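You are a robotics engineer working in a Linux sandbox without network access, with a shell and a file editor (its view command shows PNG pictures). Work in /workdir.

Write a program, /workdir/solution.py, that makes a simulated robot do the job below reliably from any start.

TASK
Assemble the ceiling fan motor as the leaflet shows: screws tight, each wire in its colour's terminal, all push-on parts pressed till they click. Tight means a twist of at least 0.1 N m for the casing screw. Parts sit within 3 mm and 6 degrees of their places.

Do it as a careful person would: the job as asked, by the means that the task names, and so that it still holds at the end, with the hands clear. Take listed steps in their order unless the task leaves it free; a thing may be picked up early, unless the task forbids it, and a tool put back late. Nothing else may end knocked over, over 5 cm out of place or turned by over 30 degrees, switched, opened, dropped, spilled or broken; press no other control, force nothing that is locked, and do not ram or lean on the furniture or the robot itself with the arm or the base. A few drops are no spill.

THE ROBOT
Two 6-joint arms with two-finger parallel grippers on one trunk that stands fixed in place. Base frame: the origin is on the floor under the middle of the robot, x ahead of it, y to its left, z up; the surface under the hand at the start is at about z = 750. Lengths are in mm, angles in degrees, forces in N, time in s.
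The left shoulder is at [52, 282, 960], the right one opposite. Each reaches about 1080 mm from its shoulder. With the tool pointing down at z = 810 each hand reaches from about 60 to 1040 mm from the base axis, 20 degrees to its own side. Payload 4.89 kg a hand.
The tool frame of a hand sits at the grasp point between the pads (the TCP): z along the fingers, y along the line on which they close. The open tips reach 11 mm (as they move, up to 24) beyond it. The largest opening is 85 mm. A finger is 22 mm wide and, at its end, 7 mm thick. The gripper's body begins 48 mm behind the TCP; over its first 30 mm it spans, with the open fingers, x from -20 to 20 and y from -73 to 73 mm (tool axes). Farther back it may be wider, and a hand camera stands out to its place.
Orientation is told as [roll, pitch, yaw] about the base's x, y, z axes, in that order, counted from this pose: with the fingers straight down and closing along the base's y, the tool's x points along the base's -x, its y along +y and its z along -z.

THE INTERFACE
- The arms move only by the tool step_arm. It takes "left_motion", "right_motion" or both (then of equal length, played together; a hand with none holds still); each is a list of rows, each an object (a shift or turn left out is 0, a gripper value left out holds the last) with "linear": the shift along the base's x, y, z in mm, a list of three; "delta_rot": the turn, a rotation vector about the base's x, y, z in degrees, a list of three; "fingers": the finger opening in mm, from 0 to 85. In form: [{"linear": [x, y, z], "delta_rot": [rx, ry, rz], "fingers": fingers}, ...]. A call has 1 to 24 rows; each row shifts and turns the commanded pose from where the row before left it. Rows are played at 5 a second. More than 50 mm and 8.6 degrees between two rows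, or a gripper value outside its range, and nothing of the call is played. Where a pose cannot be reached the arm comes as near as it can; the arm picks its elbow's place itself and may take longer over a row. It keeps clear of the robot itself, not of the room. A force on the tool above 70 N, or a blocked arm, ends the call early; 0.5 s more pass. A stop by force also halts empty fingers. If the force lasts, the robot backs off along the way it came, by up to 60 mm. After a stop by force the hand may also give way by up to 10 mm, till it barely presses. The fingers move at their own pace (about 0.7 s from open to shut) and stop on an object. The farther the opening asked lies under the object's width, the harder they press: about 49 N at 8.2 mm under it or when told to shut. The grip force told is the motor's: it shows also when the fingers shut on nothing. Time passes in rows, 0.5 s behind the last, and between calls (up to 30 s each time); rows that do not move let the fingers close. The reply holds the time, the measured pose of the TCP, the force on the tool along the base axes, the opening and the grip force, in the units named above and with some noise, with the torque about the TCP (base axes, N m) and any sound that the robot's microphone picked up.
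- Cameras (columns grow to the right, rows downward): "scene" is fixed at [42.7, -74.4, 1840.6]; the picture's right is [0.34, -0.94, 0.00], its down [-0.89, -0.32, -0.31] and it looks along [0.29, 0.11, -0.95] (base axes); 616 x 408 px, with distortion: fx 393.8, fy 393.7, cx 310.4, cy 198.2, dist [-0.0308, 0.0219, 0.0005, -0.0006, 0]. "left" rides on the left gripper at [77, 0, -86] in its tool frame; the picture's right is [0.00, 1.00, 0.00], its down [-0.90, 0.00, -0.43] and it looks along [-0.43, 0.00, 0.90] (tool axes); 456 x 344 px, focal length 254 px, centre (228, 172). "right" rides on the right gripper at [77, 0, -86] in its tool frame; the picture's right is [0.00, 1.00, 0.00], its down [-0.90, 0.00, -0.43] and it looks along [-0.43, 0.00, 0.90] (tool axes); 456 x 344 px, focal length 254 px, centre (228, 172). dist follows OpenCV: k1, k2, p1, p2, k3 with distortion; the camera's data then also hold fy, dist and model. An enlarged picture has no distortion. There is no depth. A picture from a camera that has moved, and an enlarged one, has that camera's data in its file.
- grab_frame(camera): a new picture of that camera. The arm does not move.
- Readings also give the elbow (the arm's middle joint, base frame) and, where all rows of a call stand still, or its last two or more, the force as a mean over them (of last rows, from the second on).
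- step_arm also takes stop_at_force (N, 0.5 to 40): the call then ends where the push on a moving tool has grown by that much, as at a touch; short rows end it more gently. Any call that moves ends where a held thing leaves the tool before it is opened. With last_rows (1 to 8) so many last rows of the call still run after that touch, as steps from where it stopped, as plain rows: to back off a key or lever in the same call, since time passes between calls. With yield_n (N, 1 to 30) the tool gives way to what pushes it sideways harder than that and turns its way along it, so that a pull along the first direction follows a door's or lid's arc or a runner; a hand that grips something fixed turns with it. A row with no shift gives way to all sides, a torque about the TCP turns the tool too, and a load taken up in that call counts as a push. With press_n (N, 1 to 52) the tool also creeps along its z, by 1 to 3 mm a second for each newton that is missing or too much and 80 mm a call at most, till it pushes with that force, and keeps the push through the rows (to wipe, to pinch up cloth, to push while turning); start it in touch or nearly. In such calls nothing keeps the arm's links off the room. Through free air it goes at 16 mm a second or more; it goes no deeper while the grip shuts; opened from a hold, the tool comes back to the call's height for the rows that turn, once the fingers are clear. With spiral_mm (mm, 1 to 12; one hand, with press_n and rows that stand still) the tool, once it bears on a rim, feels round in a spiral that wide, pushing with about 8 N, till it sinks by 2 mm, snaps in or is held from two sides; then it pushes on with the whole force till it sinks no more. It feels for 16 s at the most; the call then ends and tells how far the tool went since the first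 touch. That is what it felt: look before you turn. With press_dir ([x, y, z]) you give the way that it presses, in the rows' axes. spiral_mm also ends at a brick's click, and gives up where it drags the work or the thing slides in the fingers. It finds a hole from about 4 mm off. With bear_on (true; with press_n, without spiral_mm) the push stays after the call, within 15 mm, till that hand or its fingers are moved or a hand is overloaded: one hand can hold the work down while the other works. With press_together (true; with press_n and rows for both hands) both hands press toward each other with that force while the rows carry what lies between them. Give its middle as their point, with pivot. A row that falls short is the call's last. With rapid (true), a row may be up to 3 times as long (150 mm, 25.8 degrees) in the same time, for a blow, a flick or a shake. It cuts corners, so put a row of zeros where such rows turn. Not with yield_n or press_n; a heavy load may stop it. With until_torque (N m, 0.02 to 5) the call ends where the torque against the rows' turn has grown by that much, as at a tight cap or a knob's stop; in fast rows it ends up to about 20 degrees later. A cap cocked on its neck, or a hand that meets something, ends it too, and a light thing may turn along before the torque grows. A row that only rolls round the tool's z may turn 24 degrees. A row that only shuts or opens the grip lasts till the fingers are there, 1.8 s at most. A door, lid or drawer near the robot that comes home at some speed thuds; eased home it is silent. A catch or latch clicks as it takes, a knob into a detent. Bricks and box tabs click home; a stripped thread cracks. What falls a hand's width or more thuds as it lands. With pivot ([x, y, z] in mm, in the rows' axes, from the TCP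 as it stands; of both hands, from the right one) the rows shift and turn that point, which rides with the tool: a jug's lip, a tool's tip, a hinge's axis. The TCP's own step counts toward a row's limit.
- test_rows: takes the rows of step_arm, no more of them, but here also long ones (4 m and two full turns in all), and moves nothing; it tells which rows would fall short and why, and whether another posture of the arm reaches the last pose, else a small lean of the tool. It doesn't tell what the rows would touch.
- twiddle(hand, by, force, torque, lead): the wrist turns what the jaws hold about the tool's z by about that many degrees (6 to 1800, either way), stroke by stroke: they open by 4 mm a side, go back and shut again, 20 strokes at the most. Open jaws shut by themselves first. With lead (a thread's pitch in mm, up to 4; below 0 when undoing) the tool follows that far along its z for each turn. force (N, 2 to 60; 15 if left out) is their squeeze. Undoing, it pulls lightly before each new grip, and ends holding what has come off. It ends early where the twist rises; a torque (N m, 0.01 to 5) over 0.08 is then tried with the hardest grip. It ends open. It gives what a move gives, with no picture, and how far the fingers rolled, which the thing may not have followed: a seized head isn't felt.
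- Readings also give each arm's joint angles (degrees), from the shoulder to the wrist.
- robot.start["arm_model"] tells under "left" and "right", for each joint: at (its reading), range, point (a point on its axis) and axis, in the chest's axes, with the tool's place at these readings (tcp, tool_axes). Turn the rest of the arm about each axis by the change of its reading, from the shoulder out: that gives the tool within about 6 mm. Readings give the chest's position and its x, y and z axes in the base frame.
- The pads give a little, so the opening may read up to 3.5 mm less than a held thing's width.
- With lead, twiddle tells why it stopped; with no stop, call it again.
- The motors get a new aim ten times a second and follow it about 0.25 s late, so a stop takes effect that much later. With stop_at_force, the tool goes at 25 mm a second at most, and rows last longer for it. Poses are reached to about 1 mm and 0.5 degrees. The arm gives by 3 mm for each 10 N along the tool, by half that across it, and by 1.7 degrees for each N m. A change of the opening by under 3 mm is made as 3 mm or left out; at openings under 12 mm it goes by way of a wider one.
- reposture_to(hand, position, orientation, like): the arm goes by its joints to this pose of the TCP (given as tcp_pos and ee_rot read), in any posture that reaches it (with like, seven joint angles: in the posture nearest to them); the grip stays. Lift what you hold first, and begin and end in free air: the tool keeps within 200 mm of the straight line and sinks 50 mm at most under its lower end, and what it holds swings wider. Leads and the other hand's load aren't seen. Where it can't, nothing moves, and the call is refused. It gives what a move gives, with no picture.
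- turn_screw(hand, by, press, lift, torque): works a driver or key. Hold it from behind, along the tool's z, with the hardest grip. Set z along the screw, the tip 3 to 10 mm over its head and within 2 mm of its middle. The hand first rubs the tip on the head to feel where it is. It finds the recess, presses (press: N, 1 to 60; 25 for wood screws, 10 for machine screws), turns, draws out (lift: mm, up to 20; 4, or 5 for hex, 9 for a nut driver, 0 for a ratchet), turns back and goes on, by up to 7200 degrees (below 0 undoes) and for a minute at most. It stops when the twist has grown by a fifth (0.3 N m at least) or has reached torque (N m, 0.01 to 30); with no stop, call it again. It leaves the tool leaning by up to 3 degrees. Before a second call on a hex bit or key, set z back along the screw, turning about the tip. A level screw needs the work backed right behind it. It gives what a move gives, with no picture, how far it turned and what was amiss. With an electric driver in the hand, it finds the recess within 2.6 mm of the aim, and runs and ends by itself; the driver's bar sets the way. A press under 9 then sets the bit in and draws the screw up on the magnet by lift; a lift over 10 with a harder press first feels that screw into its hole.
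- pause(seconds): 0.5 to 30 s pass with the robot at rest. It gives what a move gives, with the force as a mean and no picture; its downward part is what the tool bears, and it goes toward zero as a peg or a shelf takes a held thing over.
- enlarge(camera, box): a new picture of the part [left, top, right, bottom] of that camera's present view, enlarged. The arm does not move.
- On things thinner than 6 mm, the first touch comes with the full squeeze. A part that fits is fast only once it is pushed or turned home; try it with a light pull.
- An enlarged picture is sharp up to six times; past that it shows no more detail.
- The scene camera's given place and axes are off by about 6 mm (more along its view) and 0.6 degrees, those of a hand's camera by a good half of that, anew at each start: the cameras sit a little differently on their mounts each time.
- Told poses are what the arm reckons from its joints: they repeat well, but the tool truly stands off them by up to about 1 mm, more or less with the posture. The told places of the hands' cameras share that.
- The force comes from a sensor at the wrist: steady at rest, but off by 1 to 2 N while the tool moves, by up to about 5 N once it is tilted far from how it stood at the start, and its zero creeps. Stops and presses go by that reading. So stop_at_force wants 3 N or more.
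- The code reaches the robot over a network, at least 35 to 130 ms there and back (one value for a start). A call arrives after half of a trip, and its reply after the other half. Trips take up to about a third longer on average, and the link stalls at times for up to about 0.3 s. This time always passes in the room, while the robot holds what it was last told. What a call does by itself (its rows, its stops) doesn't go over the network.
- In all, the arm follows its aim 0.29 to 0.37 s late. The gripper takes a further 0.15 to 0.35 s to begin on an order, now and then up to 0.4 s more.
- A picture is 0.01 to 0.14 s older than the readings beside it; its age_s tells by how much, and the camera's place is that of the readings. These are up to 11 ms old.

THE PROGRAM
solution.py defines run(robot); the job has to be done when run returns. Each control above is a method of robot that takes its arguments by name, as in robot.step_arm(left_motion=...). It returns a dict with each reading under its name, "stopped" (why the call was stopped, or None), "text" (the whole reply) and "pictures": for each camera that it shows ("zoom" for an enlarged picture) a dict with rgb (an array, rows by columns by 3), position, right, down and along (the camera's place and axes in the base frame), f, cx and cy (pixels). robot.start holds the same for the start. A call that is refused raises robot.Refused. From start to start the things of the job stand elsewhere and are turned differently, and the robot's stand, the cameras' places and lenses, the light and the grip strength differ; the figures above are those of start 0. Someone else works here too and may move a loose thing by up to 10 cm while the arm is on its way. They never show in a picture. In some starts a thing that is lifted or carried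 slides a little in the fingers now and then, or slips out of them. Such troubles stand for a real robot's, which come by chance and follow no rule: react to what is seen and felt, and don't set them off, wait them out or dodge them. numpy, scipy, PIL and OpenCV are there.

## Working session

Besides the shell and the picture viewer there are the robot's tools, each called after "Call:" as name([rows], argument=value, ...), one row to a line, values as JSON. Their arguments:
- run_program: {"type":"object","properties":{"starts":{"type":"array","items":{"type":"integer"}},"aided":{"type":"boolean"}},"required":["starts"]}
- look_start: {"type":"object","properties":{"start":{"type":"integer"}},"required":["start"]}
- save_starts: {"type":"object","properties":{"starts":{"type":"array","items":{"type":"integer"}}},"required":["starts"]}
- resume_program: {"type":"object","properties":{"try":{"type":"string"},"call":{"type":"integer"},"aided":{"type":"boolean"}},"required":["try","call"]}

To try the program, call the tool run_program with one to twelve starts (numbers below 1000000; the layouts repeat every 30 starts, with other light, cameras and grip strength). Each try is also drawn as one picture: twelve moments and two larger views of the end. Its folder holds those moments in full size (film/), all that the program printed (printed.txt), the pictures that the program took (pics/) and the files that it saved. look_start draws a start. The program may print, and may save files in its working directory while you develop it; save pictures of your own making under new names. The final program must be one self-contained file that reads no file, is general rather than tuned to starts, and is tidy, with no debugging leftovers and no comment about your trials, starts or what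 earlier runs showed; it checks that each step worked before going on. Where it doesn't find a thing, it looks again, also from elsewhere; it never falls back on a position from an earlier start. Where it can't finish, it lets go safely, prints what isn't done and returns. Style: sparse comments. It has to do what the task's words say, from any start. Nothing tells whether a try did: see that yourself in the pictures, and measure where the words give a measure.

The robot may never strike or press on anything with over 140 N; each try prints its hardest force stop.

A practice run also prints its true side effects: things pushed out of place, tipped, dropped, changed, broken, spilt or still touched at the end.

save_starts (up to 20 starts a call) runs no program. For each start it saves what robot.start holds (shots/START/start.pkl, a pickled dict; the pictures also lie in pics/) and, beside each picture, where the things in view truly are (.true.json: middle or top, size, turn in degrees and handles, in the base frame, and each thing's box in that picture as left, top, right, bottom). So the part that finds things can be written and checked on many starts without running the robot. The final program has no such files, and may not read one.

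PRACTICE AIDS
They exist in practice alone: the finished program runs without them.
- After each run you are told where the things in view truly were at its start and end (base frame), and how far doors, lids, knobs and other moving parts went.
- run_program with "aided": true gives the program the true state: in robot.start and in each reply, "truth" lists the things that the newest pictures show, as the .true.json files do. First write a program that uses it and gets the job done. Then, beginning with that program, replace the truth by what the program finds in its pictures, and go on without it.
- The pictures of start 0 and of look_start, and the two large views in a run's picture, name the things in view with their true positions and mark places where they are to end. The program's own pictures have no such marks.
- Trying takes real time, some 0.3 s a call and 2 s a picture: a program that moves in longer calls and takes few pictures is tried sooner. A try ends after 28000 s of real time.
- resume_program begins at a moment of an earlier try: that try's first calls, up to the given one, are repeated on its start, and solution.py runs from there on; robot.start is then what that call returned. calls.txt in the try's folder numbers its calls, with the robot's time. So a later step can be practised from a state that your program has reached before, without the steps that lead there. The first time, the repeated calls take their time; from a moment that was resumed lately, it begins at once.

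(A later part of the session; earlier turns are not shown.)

```bash
cd /workdir && ls && ls dev runs && cat dev/core.py
```

```text
dev
m.png
m2.png
mont.py
pics
runs
shots
solution.py
start0
zm.py
dev:
arm.py
core.py
dbg.py
e1.py
e2.py
e3.py
e4.py
e5.py
e6.py
e7.py
lib0.py
setup.py
t1.py
t2.py
t3.py
util.py

runs:
002_start0
003_start7
004_start7
005_start0
006_start0
007_start0
008_start0
009_start0
010_start0
011_start0
012_start0
013_start0
014_start0
import cv2
import numpy as np
from scipy.optimize import least_squares
from scipy.spatial.transform import Rotation

UP = np.array([0.0, 0.0, 1.0])
DOWNWARD = np.diag([-1.0, 1.0, -1.0])


def vec(*values):
    return np.array(values, float)


def unit(v):
    return np.asarray(v, float) / np.linalg.norm(v)


def turn(rotvec):
    return Rotation.from_rotvec(np.radians(rotvec)).as_matrix()


def turn_y(deg):
    return turn([0, deg, 0])


def turn_z(deg):
    return turn([0, 0, deg])


def rotvec(matrix):
    return np.degrees(Rotation.from_matrix(matrix).as_rotvec())


def turn_onto(a, b):
    """The smallest rotation that takes direction a to direction b."""
    axis = np.cross(unit(a), unit(b))
    size = np.linalg.norm(axis)
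    return turn(axis / max(size, 1e-9) * np.degrees(np.arctan2(size, unit(a) @ unit(b))))


def wrap(deg, period=360.0):
    return (deg + period / 2) % period - period / 2


def bearing(v):
    return float(np.degrees(np.arctan2(v[1], v[0])))


def heading(deg):
    return vec(np.cos(np.radians(deg)), np.sin(np.radians(deg)), 0)


def flat(v):
    return float(np.hypot(v[0], v[1]))


class View:
    """A picture with its camera; mount is the camera's correction (shift, turn) in its own axes."""

    def __init__(self, picture, mount=np.zeros(6)):
        self.rgb = np.asarray(picture["rgb"], np.float32)[..., :3]
        self.told = (np.array(picture["position"], float),
                     np.array([picture["right"], picture["down"], picture["along"]], float).T)
        self.f = float(picture["f"])
        self.centre = vec(picture["cx"], picture["cy"]) - 0.5
        self.size = vec(self.rgb.shape[1], self.rgb.shape[0])
        self.log = np.log(cv2.GaussianBlur(self.rgb, (0, 0), 0.8) + 12)
        self.remount(mount)

    def remount(self, mount):
        self.eye = self.told[0] + self.told[1] @ mount[:3]
        self.axes = self.told[1] @ turn(mount[3:])

    def project(self, points):
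        local = (np.asarray(points, float) - self.eye) @ self.axes
        return self.f * local[..., :2] / np.maximum(local[..., 2:], 1.0) + self.centre

    def ray(self, pixel):
        return unit(self.axes @ np.append((np.asarray(pixel) - self.centre) / self.f, 1))

    def on_level(self, pixel, z):
        ray = self.ray(pixel)
        return self.eye + ray * (z - self.eye[2]) / ray[2]

    def scale(self, point):
        return self.f / np.linalg.norm(point - self.eye)

    def inside(self, pixels, margin=2):
        return np.all((pixels >= margin) & (pixels <= self.size - 1 - margin), axis=-1)

    def sample(self, image, pixels):
        grid = np.asarray(pixels, np.float32)
        grid = grid[None] if grid.ndim == 2 else grid
        out = cv2.remap(image, grid[..., 0], grid[..., 1], cv2.INTER_LINEAR, borderMode=cv2.BORDER_REPLICATE)
        return out[0] if np.ndim(pixels) == 2 else out


class Pose:
    def __init__(self, at, axes=np.eye(3)):
        self.at, self.axes = np.array(at, float), np.array(axes, float)

    @property
    def axis(self):
        return self.axes[:, 2]

    @property
    def tilt(self):
        return float(np.degrees(np.arccos(np.clip(self.axes[2, 2], -1, 1))))

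    @property
    def yaw(self):
        return bearing((turn_onto(self.axis, UP) @ self.axes)[:, 0])

    def point(self, *local):
        return self.at + self.axes @ vec(*local)

    def local(self, point):
        return self.axes.T @ (point - self.at)

    def edges(self, edges):
        return np.hstack([edges[:, :3] @ self.axes.T + self.at, edges[:, 3:] @ self.axes.T])

    def nudged(self, change):
        return Pose(self.at + change[:3], turn(change[3:]) @ self.axes)

    def inverse(self):
        return Pose(-self.axes.T @ self.at, self.axes.T)

    def __matmul__(self, other):
        return Pose(self.point(*other.at), self.axes @ other.axes)


# A shape maps the eye's place to the edges seen from there: rows of point and tangent, in the part's axes.

def rim(radius, z=0.0, count=60, arc=(0, 360), at=(0, 0)):
    a = np.radians(arc[0] + (np.arange(count) + 0.5) * (arc[1] - arc[0]) / count)
    c, s, zero = np.cos(a), np.sin(a), np.zeros(count)
    return np.stack([at[0] + radius * c, at[1] + radius * s, z + zero, -s, c, zero], 1)


def half_rim(eye, radius, z, count=24, near=True, width=75):
    middle = bearing(eye) + (0 if near else 180)
    return rim(radius, z, count, (middle - width, middle + width))


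def line(a, b, count=12):
    a, b = np.asarray(a, float), np.asarray(b, float)
    t = (np.arange(count)[:, None] + 0.5) / count
    return np.hstack([a + t * (b - a), np.tile(unit(b - a), (count, 1))])


def flanks(eye, radius, z0, z1, count=12):
    """The two outlines of a cylinder."""
    swing = np.degrees(np.arccos(min(radius / max(flat(eye), 1e-6), 1.0)))
    spokes = [radius * heading(bearing(eye) + side * swing) for side in (-1, 1)]
    return np.vstack([line(spoke + z0 * UP, spoke + z1 * UP, count) for spoke in spokes])


def rims(*circles):
    edges = np.vstack([rim(radius, z) for radius, z in circles])
    return lambda eye: edges


def trace(view, edges):
    pixels = view.project(edges[:, :3])
    along = view.project(edges[:, :3] + 0.05 * edges[:, 3:]) - pixels
    along /= np.linalg.norm(along, axis=1, keepdims=True) + 1e-12
    return pixels, np.stack([along[:, 1], -along[:, 0]], 1)


def nearest_edges(view, edges, reach):
    """For each model point, the picture's edge within reach (pixels) across it, and how clear it is."""
    pixels, normals = trace(view, edges)
    offsets = np.arange(-np.ceil(reach) - 1.5, np.ceil(reach) + 1.6, 0.5)
    strip = view.sample(view.log, pixels[:, None] + offsets[None, :, None] * normals[:, None])
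    slope = np.linalg.norm(strip[:, 2:] - strip[:, :-2], axis=2)
    offsets = offsets[1:-1]
    peak = (slope[:, 1:-1] >= slope[:, :-2]) & (slope[:, 1:-1] >= slope[:, 2:])
    merit = peak * np.sqrt(slope[:, 1:-1]) * np.exp(-(offsets[1:-1] / reach) ** 2)
    rows, best = np.arange(len(pixels)), merit.argmax(1) + 1
    before, at, after = slope[rows, best - 1], slope[rows, best], slope[rows, best + 1]
    shift = np.clip(0.25 * (after - before) / np.maximum(2 * at - before - after, 1e-6), -0.5, 0.5)
    weight = at ** 2 / (at ** 2 + 0.03 ** 2) * (merit.max(1) > 0) * view.inside(pixels)
    return pixels + (offsets[best] + shift)[:, None] * normals, normals, weight


def fit_pose(shape, guess, views, spread, reaches=(1.5, 0.8, 0.5)):
    """Moves the shape onto the views' edges; spread is the trust in the guess (mm, degrees, base axes).
    Returns the pose and, for the worst view, the share of the shape's edges that were met."""
    change, spread = np.zeros(6), np.asarray(spread, float)
    for reach in reaches:
        pose = guess.nudged(change)
        seen = []
        for view in views:
            edges, scale = shape(pose.local(view.eye)), view.scale(pose.at)
            window = max(2.0, reach * scale)
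            seen.append((view, edges, scale, window, *nearest_edges(view, pose.edges(edges), window)))

        def misses(trial):
            moved = guess.nudged(trial)
            return [((view.project(edges[:, :3] @ moved.axes.T + moved.at) - at) * normal).sum(1) / (0.3 * window)
                    for view, edges, _, window, at, normal, _ in seen]

        clarity = np.concatenate([entry[-1] for entry in seen])
        for _ in range(4):
            miss = np.concatenate(misses(change))
            slopes = np.stack([(np.concatenate(misses(change + 0.01 * e)) - miss) / 0.01 for e in np.eye(6)], 1)
            weighted = slopes.T * (0.25 * clarity / (1 + miss ** 2))
            change -= np.linalg.solve(weighted @ slopes + np.diag(spread ** -2), weighted @ miss + change / spread ** 2)
    shares = [np.mean(weight * (np.abs(miss) * 0.3 * window < max(0.9, 0.3 * scale)))
              for miss, (_, _, scale, window, _, _, weight) in zip(misses(change), seen)]
    return guess.nudged(change), float(min(shares))


class Sheet:
    """A view redrawn on the xy plane of a pose, half (mm) to each side, for matching shapes by edge direction."""

    def __init__(self, view, plane, half, grain):
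        self.view, self.plane, self.grain = view, plane, grain
        self.middle = np.ceil(np.broadcast_to(half, 2) / grain).astype(int)
        x, y = np.meshgrid(*[np.arange(-n, n + 1) * grain for n in self.middle])
        pixels = view.project(plane.at + x[..., None] * plane.axes[:, 0] + y[..., None] * plane.axes[:, 1])
        blur = 0.5 * grain * view.scale(plane.at)
        self.log = view.sample(cv2.GaussianBlur(view.log, (0, 0), blur) if blur > 0.9 else view.log, pixels)
        self.valid = view.inside(pixels, 3)
        gx, gy = [cv2.Sobel(self.log, cv2.CV_32F, dx, 1 - dx, scale=0.125) for dx in (1, 0)]
        xx, yy, xy = (gx * gx).sum(2), (gy * gy).sum(2), (gx * gy).sum(2)
        self.field = np.dstack([xx - yy, 2 * xy]) * (self.valid / (xx + yy + 0.05 ** 2))[..., None].astype(np.float32)

    def spot(self, cell):
        return self.plane.point(*((np.asarray(cell) - self.middle) * self.grain), 0)

    def cast(self, points):
        eye, local = self.plane.local(self.view.eye), (points - self.plane.at) @ self.plane.axes
        return (eye[:2] + (local[:, :2] - eye[:2]) * eye[2] / (eye[2] - local[:, 2:])) / self.grain

    def match(self, shape, pose):
        """For each cell, how well the shape fits when the pose is shifted from the plane's origin to that cell."""
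        edges = pose.edges(shape(pose.local(self.view.eye)))
        cells = self.cast(edges[:, :3])
        along = self.cast(edges[:, :3] + 0.05 * edges[:, 3:]) - cells
        angle = 2 * np.arctan2(along[:, 1], along[:, 0])
        size = int(np.abs(cells).max()) + 3
        stencil = np.zeros((2 * size + 1, 2 * size + 1, 2), np.float32)
        low, part = np.floor(cells).astype(int) + size, cells - np.floor(cells)
        for dx, dy in np.ndindex(2, 2):
            weight = np.abs(1 - dx - part[:, 0]) * np.abs(1 - dy - part[:, 1]) / len(cells)
            np.add.at(stencil, (low[:, 1] + dy, low[:, 0] + dx), -np.stack([np.cos(angle), np.sin(angle)], 1) * weight[:, None])
        return sum(cv2.filter2D(self.field[..., i], -1, stencil[..., i], borderType=cv2.BORDER_CONSTANT) for i in (0, 1))


def search(shape, guess, view, radius, grain, depths=(0.0,), turns=(0.0,), normal=None):
    """The best match of the shape within radius of the guess, trying shifts along the line of sight and turns."""
    normal = guess.axis if normal is None else normal
    sight = unit(guess.at - view.eye)
    extent = 1.15 * np.linalg.norm(shape(guess.local(view.eye))[:, :3], axis=1).max()
    best = (-1.0, guess)
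    for depth in depths:
        sheet = Sheet(view, Pose(guess.at + depth * sight, turn_onto(UP, normal)), radius + extent, grain)
        rows, columns = np.indices(sheet.valid.shape)
        near = np.hypot(columns - sheet.middle[0], rows - sheet.middle[1]) * grain <= radius
        for angle in turns:
            axes = turn(angle * normal) @ guess.axes
            score = np.where(near, sheet.match(shape, Pose(sheet.plane.at, axes)), -1)
            row, column = np.unravel_index(score.argmax(), score.shape)
            if score[row, column] > best[0]:
                best = (float(score[row, column]), Pose(sheet.spot((column, row)), axes))
    return best[1], best[0]
```

```bash
cd /workdir && cat dev/arm.py dev/setup.py dev/dbg.py dev/e7.py dev/util.py
```

```text
CAMERA_AT = vec(77, 0, -86)
CAMERA_LEAN = 25.55
CAMERA_AXES = np.array([[0, 1, 0], turn_y(-CAMERA_LEAN) @ [-1, 0, 0], turn_y(-CAMERA_LEAN) @ [0, 0, 1]]).T


class Trouble(Exception):
    """A step did not work out and may be tried again."""


class Stuck(Exception):
    """The job cannot go on."""


def tool(yaw=0.0, lean=0.0):
    """Tool axes; with lean > 0 the fingers point forward (along yaw) and the camera's side is low."""
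    return turn_z(yaw) @ turn_y(-lean) @ DOWNWARD


def swing_and_yaw(axes):
    swing = turn_onto(-UP, axes[:, 2])
    return rotvec(swing), bearing(-(swing.T @ axes)[:, 0])


def tip_reach(opening):
    """How far the finger tips reach beyond the TCP."""
    return float(np.interp(opening, [0, 10, 22, 32, 42, 60, 72, 85], [24.1, 24.4, 24.1, 23.4, 22.4, 19.1, 15.8, 11]))


class Link:
    """The robot and its latest reply."""

    def __init__(self, robot):
        self.robot, self.reply = robot, robot.start

    def call(self, name, **arguments):
        self.reply = getattr(self.robot, name)(**arguments)
        return self.reply


class Arm:
    def __init__(self, link, side):
        self.link, self.side = link, side
        self.sign = 1 if side == "left" else -1
        self.mount = np.zeros(6)
        self.aim = self.pose

    def reading(self, name):
        return self.link.reply[f"{self.side}_{name}"]

    @property
    def pose(self):
        turned = Rotation.from_euler("xyz", self.reading("ee_rot"), degrees=True).as_matrix()
        return Pose(self.reading("tcp_pos"), turned @ DOWNWARD)

    @property
    def force(self):
        return np.array(self.reading("force"), float)

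    @property
    def opening(self):
        return float(self.reading("opening"))

    def play(self, rows, **options):
        """Plays rows and keeps track of the commanded pose."""
        reply = self.link.call("step_arm", **{f"{self.side}_motion": rows}, **options)
        for row in rows:
            self.aim = self.aim.nudged(np.append(row.get("linear", np.zeros(3)), row.get("delta_rot", np.zeros(3))))
        pose = self.pose
        if options or reply["stopped"]:
            way = sum(np.array(row.get("linear", np.zeros(3))) for row in rows)
            way = unit(way) if np.any(way) else pose.axis
            self.aim.at += way * ((pose.at - self.aim.at) @ way)
        if np.linalg.norm(self.aim.at - pose.at) > 2 or np.linalg.norm(rotvec(self.aim.axes @ pose.axes.T)) > 1.5:
            self.aim = pose
        return reply

    def rows(self, goals, pace=45.0):
        """Rows through the goals; the wrist unwinds rather than taking the short way round."""
        rows, last = [], self.aim
        for goal in goals:
            (swing0, yaw0), (swing1, yaw1) = swing_and_yaw(last.axes), swing_and_yaw(goal.axes)
            angle = np.hypot(np.linalg.norm(swing1 - swing0), yaw1 - yaw0)
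            angle += 0.5 * abs(yaw1 - yaw0) * np.radians(np.linalg.norm(swing1 - swing0))
            shift = goal.at - last.at
            count = int(np.ceil(max(np.linalg.norm(shift) / pace, angle / 8.2) - 1e-3))
            axes = last.axes
            for t in np.arange(1, count + 1) / max(count, 1):
                following = turn(swing0 + t * (swing1 - swing0)) @ tool(yaw0 + t * (yaw1 - yaw0))
                rows.append({"linear": (shift / count).tolist(), "delta_rot": rotvec(following @ axes.T).tolist()})
                axes = following
            last = goal
        return rows

    def move(self, *goals, pace=45.0, fingers=None, rest=0, **options):
        """Moves through the goals; tells whether no call was stopped."""
        rows = self.rows(goals, pace) + [{} for _ in range(rest)] or [{}]
        if fingers is not None:
            rows[0]["fingers"] = float(fingers)
        return not any(self.play(rows[i:i + 24], **options)["stopped"] for i in range(0, len(rows), 24))

    def shifted(self, shift):
        return Pose(self.aim.at + shift, self.aim.axes)

    def reaches(self, *goals):
        rows, last = [], self.aim
        for goal in goals:
            (swing0, yaw0), (swing1, yaw1) = swing_and_yaw(last.axes), swing_and_yaw(goal.axes)
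            halfway = Pose((last.at + goal.at) / 2, turn((swing0 + swing1) / 2) @ tool((yaw0 + yaw1) / 2))
            for step in (halfway, goal):
                rows.append({"linear": (step.at - last.at).tolist(), "delta_rot": rotvec(step.axes @ last.axes.T).tolist()})
                last = step
        return "short" not in self.link.robot.test_rows(**{f"{self.side}_motion": rows})["text"]

    def roll(self, degrees):
        count = int(np.ceil(abs(degrees) / 23))
        self.play([{"delta_rot": (-self.aim.axis * degrees / count).tolist()}] * count + [{}] * 2)

    def grip(self, opening):
        self.play([{"fingers": float(opening)}])

    def touch(self, shift, force=5.0, pace=2.0):
        """Moves by shift until something is felt; tells whether it was."""
        return not self.move(self.shifted(shift), pace=pace, stop_at_force=force)

    def press(self, force, rows=5, **options):
        return self.play([{}] * rows, press_n=force, **options)

    def picture(self):
        return View(self.link.robot.grab_frame(camera=self.side)["pictures"][self.side], self.mount)

    def enlarged(self, middle, half_height):
        half = vec(456 / 344, 1) * np.clip(half_height, 24, 171)
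        middle = np.clip(middle, half, vec(456, 344) - half)
        box = [float(v) for v in (*(middle - half), *(middle + half))]
        return View(self.link.robot.enlarge(camera=self.side, box=box)["pictures"]["zoom"], self.mount)

    def close_up(self, point, height):
        """An enlarged picture that covers height (mm) around the point."""
        local = turn(self.mount[3:]).T @ (CAMERA_AXES.T @ (self.pose.local(point) - CAMERA_AT) - self.mount[:3])
        distance = np.linalg.norm(local)
        return self.enlarged(vec(228, 172) + 253.5 * local[:2] / local[2], 127 * height * distance ** 0.5 / local[2] ** 1.5)


def viewpoint(point, distance, yaw=0.0, lean=0.0, slant=CAMERA_LEAN):
    """The tool pose that shows the point from that distance, slant degrees off the tool's axis."""
    axes = tool(yaw, lean)
    return Pose(point - axes @ (CAMERA_AT + distance * turn_y(-slant) @ UP), axes)


TABLE_DROP = 12.0
SEAT_HEIGHT = 11.2
SEAT = rims((18.9, 0), (17.05, 0))
LOWER_CASING = rims((95.6, 20.3), (75.2, 4.4), (61.8, 1), (18.9, 0), (17.0, 0))


def bosses(eye):
    return np.vstack([rim(radius, 19.8, 20, at=89 * heading(angle)[:2]) for angle in (0, 120, 240) for radius in (7.0, 3.0)])


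def find_casing(arm):
    """Roughly where the bearing seat of the lower casing is."""
    for x, y in ((470, 50), (470, 250), (470, -150), (620, 50), (340, 50)):
        arm.move(viewpoint(vec(x, y, 773), 430, lean=-15, slant=15), fingers=85, rest=1)
        view = arm.picture()
        seat, score = search(LOWER_CASING, Pose([x, y, 773]), view, 260, 2.0, depths=(-30, -15, 0, 15, 30))
        if score > 0.4:
            return seat.at
    raise Stuck("the lower casing is not to be seen")


def calibrate(arm, seat):
    """Finds the camera's true mount from views of the bearing seat; returns the seat as this arm reckons it."""
    sightings = []

    def sight():
        view = arm.close_up(seat, 70)
        found, _ = search(SEAT, Pose(seat), view, 16, 0.35, depths=np.arange(-12, 13, 3.0))
        found, share = fit_pose(SEAT, found, [view], (3, 3, 6, 0.3, 0.3, 0.3), (0.7, 0.5, 0.4))
        if share > 0.6:
            sightings.append((view.told, (found.at - view.eye) @ view.axes))

    arm.move(Pose(seat + 200 * UP, tool()), Pose(seat + 65 * UP, tool()), fingers=85, rest=2)
    sight()
    for degrees in (110, -220):
        arm.roll(degrees)
        sight()
    arm.roll(110)
    for goal in (viewpoint(seat, 190, lean=28), viewpoint(seat, 300, slant=2), viewpoint(seat, 190, lean=-28, slant=5),
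                 Pose(seat + [20, 80 * arm.sign, 80], tool())):
        arm.move(goal, rest=2)
        sight()

    def residuals(x):
        out = [x[3:6] / 3.5, x[6:] / 0.35]
        for (eye, axes), seen in sightings:
            miss = turn(x[6:]).T @ (axes.T @ (x[:3] - eye) - x[3:6]) - seen
            along = miss @ unit(seen)
            out += [(miss - along * unit(seen)) / 0.15, [along / 1.5]]
        return np.concatenate(out)

    if len(sightings) < 6:
        raise Trouble("too few clear views of the bearing seat")
    solved = least_squares(residuals, np.append(seat, np.zeros(6)), loss="soft_l1", f_scale=1.5, x_scale=1.0)
    print("CAL", arm.side, solved.x.round(2), len(sightings), np.abs(solved.fun[6:]).reshape(-1, 4).max(1).round(1))  # DEV
    if np.sort(np.abs(solved.fun[6:]))[-5] > 3:
        raise Trouble("the views of the bearing seat disagree")
    arm.mount = solved.x[3:]
    return solved.x[:3]


import pickle, time
def show(a, tag=''):
    r=a.link.reply; h=a.side
    extra=[l[:200] for l in r['text'].split('\n') if not l.startswith(('left_','right_','left joints','right joints','chest','t:'))]
    print(f"{tag:12s} t{r['t']} p{r[h+'_tcp_pos']} r{r[h+'_ee_rot']} F{r[h+'_force']} T{r[h+'_ft_torque']} op{r[h+'_opening']}".replace(', ',','),*[e for e in extra if 'changed by as much' not in e], 'TOUCH' if 'changed by as much' in r['text'] else '')
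class Spy:
    def __init__(s,robot): s.robot=robot; s.start=robot.start; s.Refused=robot.Refused; s.truth=[]; s.log=[]; s.tag=''; s.n=0
    def __getattr__(s,name):
        def f(**k):
            r=getattr(s.robot,name)(**k); s.n+=1
            if r.get('pictures'):
                s.truth=r.get('truth',[])
                for p in r['pictures'].values():
                    q=dict(p); q['rgb']=cv2.imencode('.png',np.asarray(p['rgb']))[1]; q.update(tag=s.tag,truth=s.truth,cam=k.get('camera'),n=s.n); s.log.append(q)
            return r
        return f
def run(robot):
    robot=Spy(robot); k=Link(robot); L=Arm(k,'left'); R=Arm(k,'right'); T={}
    def note():
        for t in robot.truth:
            key=t['name'] if 'screw' not in t['name'] or 'driver' in t['name'] else (t['name'],round(t['centre'][0]/15),round(t['centre'][1]/15))
            T[key]=t
    R.move(Pose([480,-380,1180],tool()),fingers=85)
    robot.tag='find'; seat=find_casing(L); print('seat',seat); note()
    park=lambda a:a.move(Pose([a.aim.at[0],a.aim.at[1],max(a.aim.at[2],1000)],tool()),Pose([500,seat[1]+a.sign*380,1200],tool()))
    seats={}
    for a in (L,R):
        robot.tag='cal'; seat=seats[a.side]=calibrate(a,seat)
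        C=seat-SEAT_HEIGHT*UP
        a.move(viewpoint(seat,260,slant=8),rest=2); robot.tag='lower'; a.close_up(seat,230); note()
        for x in (55,-150):
            a.move(viewpoint(C+[x,a.sign*220,0],380,lean=-14,slant=14),rest=1); robot.tag='survey'
            for u in (114,342):
                a.enlarged(vec(u,114),92); note()
        park(a)
    for key,t in sorted(T.items(),key=lambda kv:kv[1]['centre'][1]):
        n=t['name']
        if any(w in n for w in ('leaflet','board','lower')) or abs(t['centre'][1]-C[1])>500: continue
        P=vec(*t['centre'][:2],t['foot_top_z'][1])
        a=L if P[1]>C[1] and flat(P-[60,420,0])>290 and P[1]<C[1]+410 or flat(P-[60,-420,0])<290 else R
        b=R if a is L else L
        if b.aim.at[2]<1190: park(b)
        size={'rotor':180,'upper':240,'stator':170,'holder':115,'driver':230,'wire':100,'capac':75}; size=next((v for w,v in size.items() if w in n),55)
        if 'stator' in n or 'wire' in n: P[2]=t['centre'][2]
        dist=max(175,size*1.25)
        A=viewpoint(P,dist,slant=3 if size<120 else 12); B=viewpoint(P,dist,slant=CAMERA_LEAN if size<120 else 30)
        hi=max(940,A.at[2]) if np.linalg.norm((a.aim.at-A.at)[:2])>150 else max(A.at[2],a.aim.at[2],930 if 'stator' in n or a.aim.at[2]>900 else 0)
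        a.move(Pose([*a.aim.at[:2],max(hi,a.aim.at[2])],tool()),Pose([*A.at[:2],hi],tool()),A,rest=2)
        robot.tag=n+' A'; a.close_up(P,size); robot.log[-1]['P']=P
        a.move(B,rest=2); robot.tag=n+' B'; a.close_up(P,size); robot.log[-1]['P']=P
        if np.linalg.norm(a.pose.at-B.at)>3: print('short',n,a.side,a.pose.at,B.at)
    pickle.dump(dict(log=robot.log,mount={'left':L.mount,'right':R.mount},seats=seats,T=list(T.values())),open('data.pkl','wb'))
import glob,json,os,sys,numpy as np,cv2
from PIL import Image, ImageDraw
def pics(run):
    d=glob.glob(f'/workdir/runs/{int(run):03d}_*')[0]
    fs=sorted(glob.glob(d+'/pics/*.png'),key=lambda f:int(f.split('/')[-1].split('_')[0]))
    out={}
    for f in fs:
        j=f[:-4]+'.json'
        if not os.path.exists(j): continue
        p=json.load(open(j)); p['rgb']=np.array(Image.open(f).convert('RGB'))
        n=f.split('/')[-1][:-4]
        out[n if n.startswith('000') else int(n.split('_')[0])]=p
    return out
def draw(view,edges=None,s=1,col=(0,255,0),text=None):
    im=cv2.resize(np.clip(view.rgb,0,255).astype(np.uint8),None,fx=s,fy=s,interpolation=cv2.INTER_CUBIC)
    if edges is not None:
        for u,v in view.project(np.asarray(edges)[:,:3]):
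            x,y=int(round((u+.5)*s-.5)),int(round((v+.5)*s-.5))
            if 0<=x<im.shape[1]-1 and 0<=y<im.shape[0]-1: im[y:y+2,x:x+2]=col
    if text: cv2.putText(im,text,(3,12),0,0.42,(255,255,0),1)
    return im
def sheet(ims,cols,out='/workdir/m.png',s=1):
    ims=[np.clip(i,0,255).astype(np.uint8) for i in ims]
    ims=[np.dstack([i]*3) if i.ndim==2 else i for i in ims]
    w=max(i.shape[1] for i in ims);h=max(i.shape[0] for i in ims)
    M=np.zeros((h*((len(ims)+cols-1)//cols),w*cols,3),np.uint8)
    for k,i in enumerate(ims): M[(k//cols)*h:(k//cols)*h+i.shape[0],(k%cols)*w:(k%cols)*w+i.shape[1]]=i
    if s!=1: M=cv2.resize(M,None,fx=s,fy=s,interpolation=cv2.INTER_AREA)
    Image.fromarray(M).save(out)
np.set_printoptions(precision=2,suppress=True,linewidth=200)
```

Call:
run_program(starts=[1,2,9], aided=true)

```text
start 1: the program ran to its end; ended at 162 s after 126 calls; force stops 0; side effects: none; picture: runs/015_start1/film.png
truly, at the start (base frame, mm): fan rotor middle [474.0, -205.0, 773.0], turned -90.0 degrees; wound stator middle [304.0, -195.0, 828.0], turned -70.0 degrees; brass spacer middle [220.0, 134.0, 770.0], turned -170.0 degrees; upper fan casing middle [470.0, 376.0, 784.0], turned -179.0 degrees; stop collar middle [264.0, 160.0, 775.0], turned -90.0 degrees; red-sealed bearing middle [264.0, 355.0, 775.0], turned -90.0 degrees; blue-sealed bearing middle [264.0, 285.0, 775.0], turned -90.0 degrees; casing screw middle [290.0, 238.0, 766.0], turned 137.0 degrees; casing screw middle [200.0, -226.0, 754.0], turned -174.0 degrees; nylon terminal holder middle [253.0, -22.0, 771.0], turned -29.0 degrees; running capacitor middle [212.0, -329.0, 775.0], turned 17.0 degrees; red wire tail middle [424.0, -320.0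, 798.0], turned -90.0 degrees; blue wire tail middle [334.0, -320.0, 798.0], turned -90.0 degrees; black wire tail middle [379.0, -320.0, 798.0], turned -90.0 degrees; rubber shaft cap middle [549.0, -68.0, 770.0], turned 74.0 degrees; fan leaflet middle [730.0, 35.0, 883.0], turned -101.0 degrees
truly, at the end (base frame, mm): fan rotor middle [474.0, -205.0, 773.0], turned -90.0 degrees; wound stator middle [304.0, -195.0, 828.0], turned -70.0 degrees; brass spacer middle [220.0, 134.0, 770.0], turned -170.0 degrees; upper fan casing middle [470.0, 376.0, 784.0], turned -179.0 degrees; stop collar middle [264.0, 160.0, 775.0], turned -90.0 degrees; red-sealed bearing middle [264.0, 355.0, 775.0], turned -90.0 degrees; blue-sealed bearing middle [264.0, 285.0, 775.0], turned -90.0 degrees; casing screw middle [290.0, 238.0, 766.0], turned 137.0 degrees; casing screw middle [200.0, -226.0, 754.0], turned -174.0 degrees; casing screw middle [230.0, 73.0, 766.0], turned -127.0 degrees; nylon terminal holder middle [253.0, -22.0, 771.0], turned -29.0 degrees; running capacitor middle [212.0, -329.0, 775.0], turned 17.0 degrees; red wire tail middle [424.0, -320.0, 798.0], turned -90.0 degrees; blue wire tail middle [334.0, -320.0, 798.0], turned -90.0 degrees; black wire tail middle [379.0, -320.0, 798.0], turned -90.0 degrees; rubber shaft cap middle [549.0, -68.0, 770.0], turned 74.0 degrees
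seat [414.  12. 773.]
CAL left [ 4.1469e+02  1.0130e+01  7.7298e+02  2.6400e+00  5.5000e-01  1.9000e-01
  1.3000e-01 -1.2000e-01 -5.0000e-01] 7 [1.1 1.1 1.1 1.7 1.5 0.6 1.6]
CAL right [ 4.1362e+02  9.9400e+00  7.7315e+02 -7.4000e-01 -1.3800e+00  7.6400e+00
  2.3000e-01 -8.0000e-02 -1.4000e-01] 7 [0.6 0.7 0.8 0.6 1.1 0.6 0.6]
short running capacitor left [ 257.8 -329.2  875. ] [ 213.52274727 -329.          862.88661856]
short casing screw left [ 252.  -225.1  848.6] [ 201.52274727 -226.          834.88661856]
short blue-sealed bearing right [274.5 284.3 856.6] [265.52274727 285.         852.88661856]

start 2: the program ran to its end; ended at 157 s after 121 calls; force stops 0; side effects: none; picture: runs/015_start2/film.png
truly, at the start (base frame, mm): fan rotor middle [524.0, -205.0, 773.0], turned -90.0 degrees; wound stator middle [354.0, -195.0, 828.0], turned -70.0 degrees; brass spacer middle [260.0, 155.0, 770.0], turned 28.0 degrees; upper fan casing middle [489.0, 285.0, 784.0], turned -65.0 degrees; stop collar middle [314.0, 160.0, 775.0], turned -90.0 degrees; red-sealed bearing middle [314.0, 355.0, 775.0], turned -90.0 degrees; blue-sealed bearing middle [314.0, 285.0, 775.0], turned -90.0 degrees; casing screw middle [266.0, 248.0, 766.0], turned -11.0 degrees; casing screw middle [278.0, 350.0, 766.0], turned 27.0 degrees; casing screw middle [341.0, 103.0, 766.0], turned 93.0 degrees; nylon terminal holder middle [308.0, -25.0, 771.0], turned -1.0 degrees; running capacitor middle [264.0, -301.0, 775.0], turned -100.0 degrees; red wire tail middle [474.0, -320.0, 798.0], turned -90.0 degrees; blue wire tail middle [384.0, -320.0, 798.0], turned -90.0 degrees; black wire tail middle [429.0, -320.0, 798.0], turned -90.0 degrees; rubber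 shaft cap middle [618.0, -374.0, 770.0], turned -145.0 degrees
truly, at the end (base frame, mm): fan rotor middle [524.0, -205.0, 773.0], turned -90.0 degrees; wound stator middle [354.0, -195.0, 828.0], turned -70.0 degrees; brass spacer middle [260.0, 155.0, 770.0], turned 28.0 degrees; upper fan casing middle [489.0, 285.0, 784.0], turned -65.0 degrees; stop collar middle [314.0, 160.0, 775.0], turned -90.0 degrees; red-sealed bearing middle [314.0, 355.0, 775.0], turned -90.0 degrees; blue-sealed bearing middle [314.0, 285.0, 775.0], turned -90.0 degrees; casing screw middle [266.0, 248.0, 766.0], turned -11.0 degrees; casing screw middle [278.0, 350.0, 766.0], turned 27.0 degrees; casing screw middle [341.0, 103.0, 766.0], turned 93.0 degrees; nylon terminal holder middle [308.0, -25.0, 771.0], turned -1.0 degrees; running capacitor middle [264.0, -301.0, 775.0], turned -100.0 degrees; red wire tail middle [474.0, -320.0, 798.0], turned -90.0 degrees; blue wire tail middle [384.0, -320.0, 798.0], turned -90.0 degrees; black wire tail middle [429.0, -320.0, 798.0], turned -90.0 degrees; rubber shaft cap middle [618.0, -374.0, 770.0], turned -145.0 degrees
seat [460.   8. 773.]
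CAL left [ 4.6387e+02  9.9900e+00  7.7270e+02  6.2000e-01  1.3400e+00  3.8100e+00
 -2.0000e-02  2.0000e-01  2.3000e-01] 7 [0.8 0.6 0.7 1.3 1.2 0.8 0.6]
CAL right [ 4.6385e+02  9.9300e+00  7.7285e+02  3.0000e-01 -1.6800e+00 -7.8000e-01
  3.8000e-01 -4.0000e-02 -0.0000e+00] 7 [0.6 0.8 0.8 1.1 1.2 0.7 1.3]

start 9: the program ran to its end; ended at 128 s after 117 calls; force stops 0; side effects: none; picture: runs/015_start9/film.png
truly, at the start (base frame, mm): fan rotor middle [624.0, -205.0, 773.0], turned -90.0 degrees; wound stator middle [454.0, -195.0, 828.0], turned -70.0 degrees; brass spacer middle [386.0, 467.0, 761.0], turned 177.0 degrees; upper fan casing middle [608.0, 376.0, 784.0], turned 172.0 degrees; stop collar middle [414.0, 160.0, 775.0], turned -90.0 degrees; red-sealed bearing middle [414.0, 355.0, 775.0], turned -90.0 degrees; blue-sealed bearing middle [414.0, 285.0, 775.0], turned -90.0 degrees; casing screw middle [355.0, 118.0, 760.0], turned -138.0 degrees; casing screw middle [425.0, 108.0, 766.0], turned 120.0 degrees; casing screw middle [349.0, -107.0, 754.0], turned -26.0 degrees; nylon terminal holder middle [403.0, -58.0, 771.0], turned -78.0 degrees; running capacitor middle [397.0, -373.0, 775.0], turned -99.0 degrees; red wire tail middle [574.0, -320.0, 798.0], turned -90.0 degrees; blue wire tail middle [484.0, -320.0, 798.0], turned -90.0 degrees; black wire tail middle [529.0, -320.0, 798.0], turned -90.0 degrees; rubber shaft cap middle [702.0, -334.0, 770.0], turned -20.0 degrees
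truly, at the end (base frame, mm): fan rotor middle [624.0, -205.0, 773.0], turned -90.0 degrees; wound stator middle [454.0, -195.0, 828.0], turned -70.0 degrees; brass spacer middle [386.0, 467.0, 761.0], turned 177.0 degrees; upper fan casing middle [608.0, 376.0, 784.0], turned 172.0 degrees; stop collar middle [414.0, 160.0, 775.0], turned -90.0 degrees; red-sealed bearing middle [414.0, 355.0, 775.0], turned -90.0 degrees; blue-sealed bearing middle [414.0, 285.0, 775.0], turned -90.0 degrees; casing screw middle [355.0, 118.0, 760.0], turned -138.0 degrees; casing screw middle [425.0, 108.0, 766.0], turned 120.0 degrees; casing screw middle [349.0, -107.0, 754.0], turned -26.0 degrees; nylon terminal holder middle [403.0, -58.0, 771.0], turned -78.0 degrees; red wire tail middle [574.0, -320.0, 798.0], turned -90.0 degrees; rubber shaft cap middle [702.0, -334.0, 770.0], turned -20.0 degrees; lower fan casing middle [564.0, 10.0, 777.0], turned -90.0 degrees; fan job board middle [544.0, 10.0, 763.0], turned -90.0 degrees
seat [562.   4. 773.]
CAL left [ 5.6378e+02  1.0240e+01  7.7290e+02  5.7000e+00  3.9200e+00  7.6700e+00
  2.0000e-01 -2.0000e-02  5.0000e-02] 7 [0.5 0.6 0.7 0.7 1.2 0.9 0.6]
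CAL right [ 5.6394e+02  1.0340e+01  7.7299e+02 -3.8400e+00 -4.1000e-01  1.7000e-01
  6.0000e-02 -5.0000e-02 -1.1000e-01] 7 [0.7 0.6 0.7 1.1 1.3 0.7 0.7]
short brass spacer right [463.1 281.6 997.5] [387.52274727 467.         847.88661856]
```

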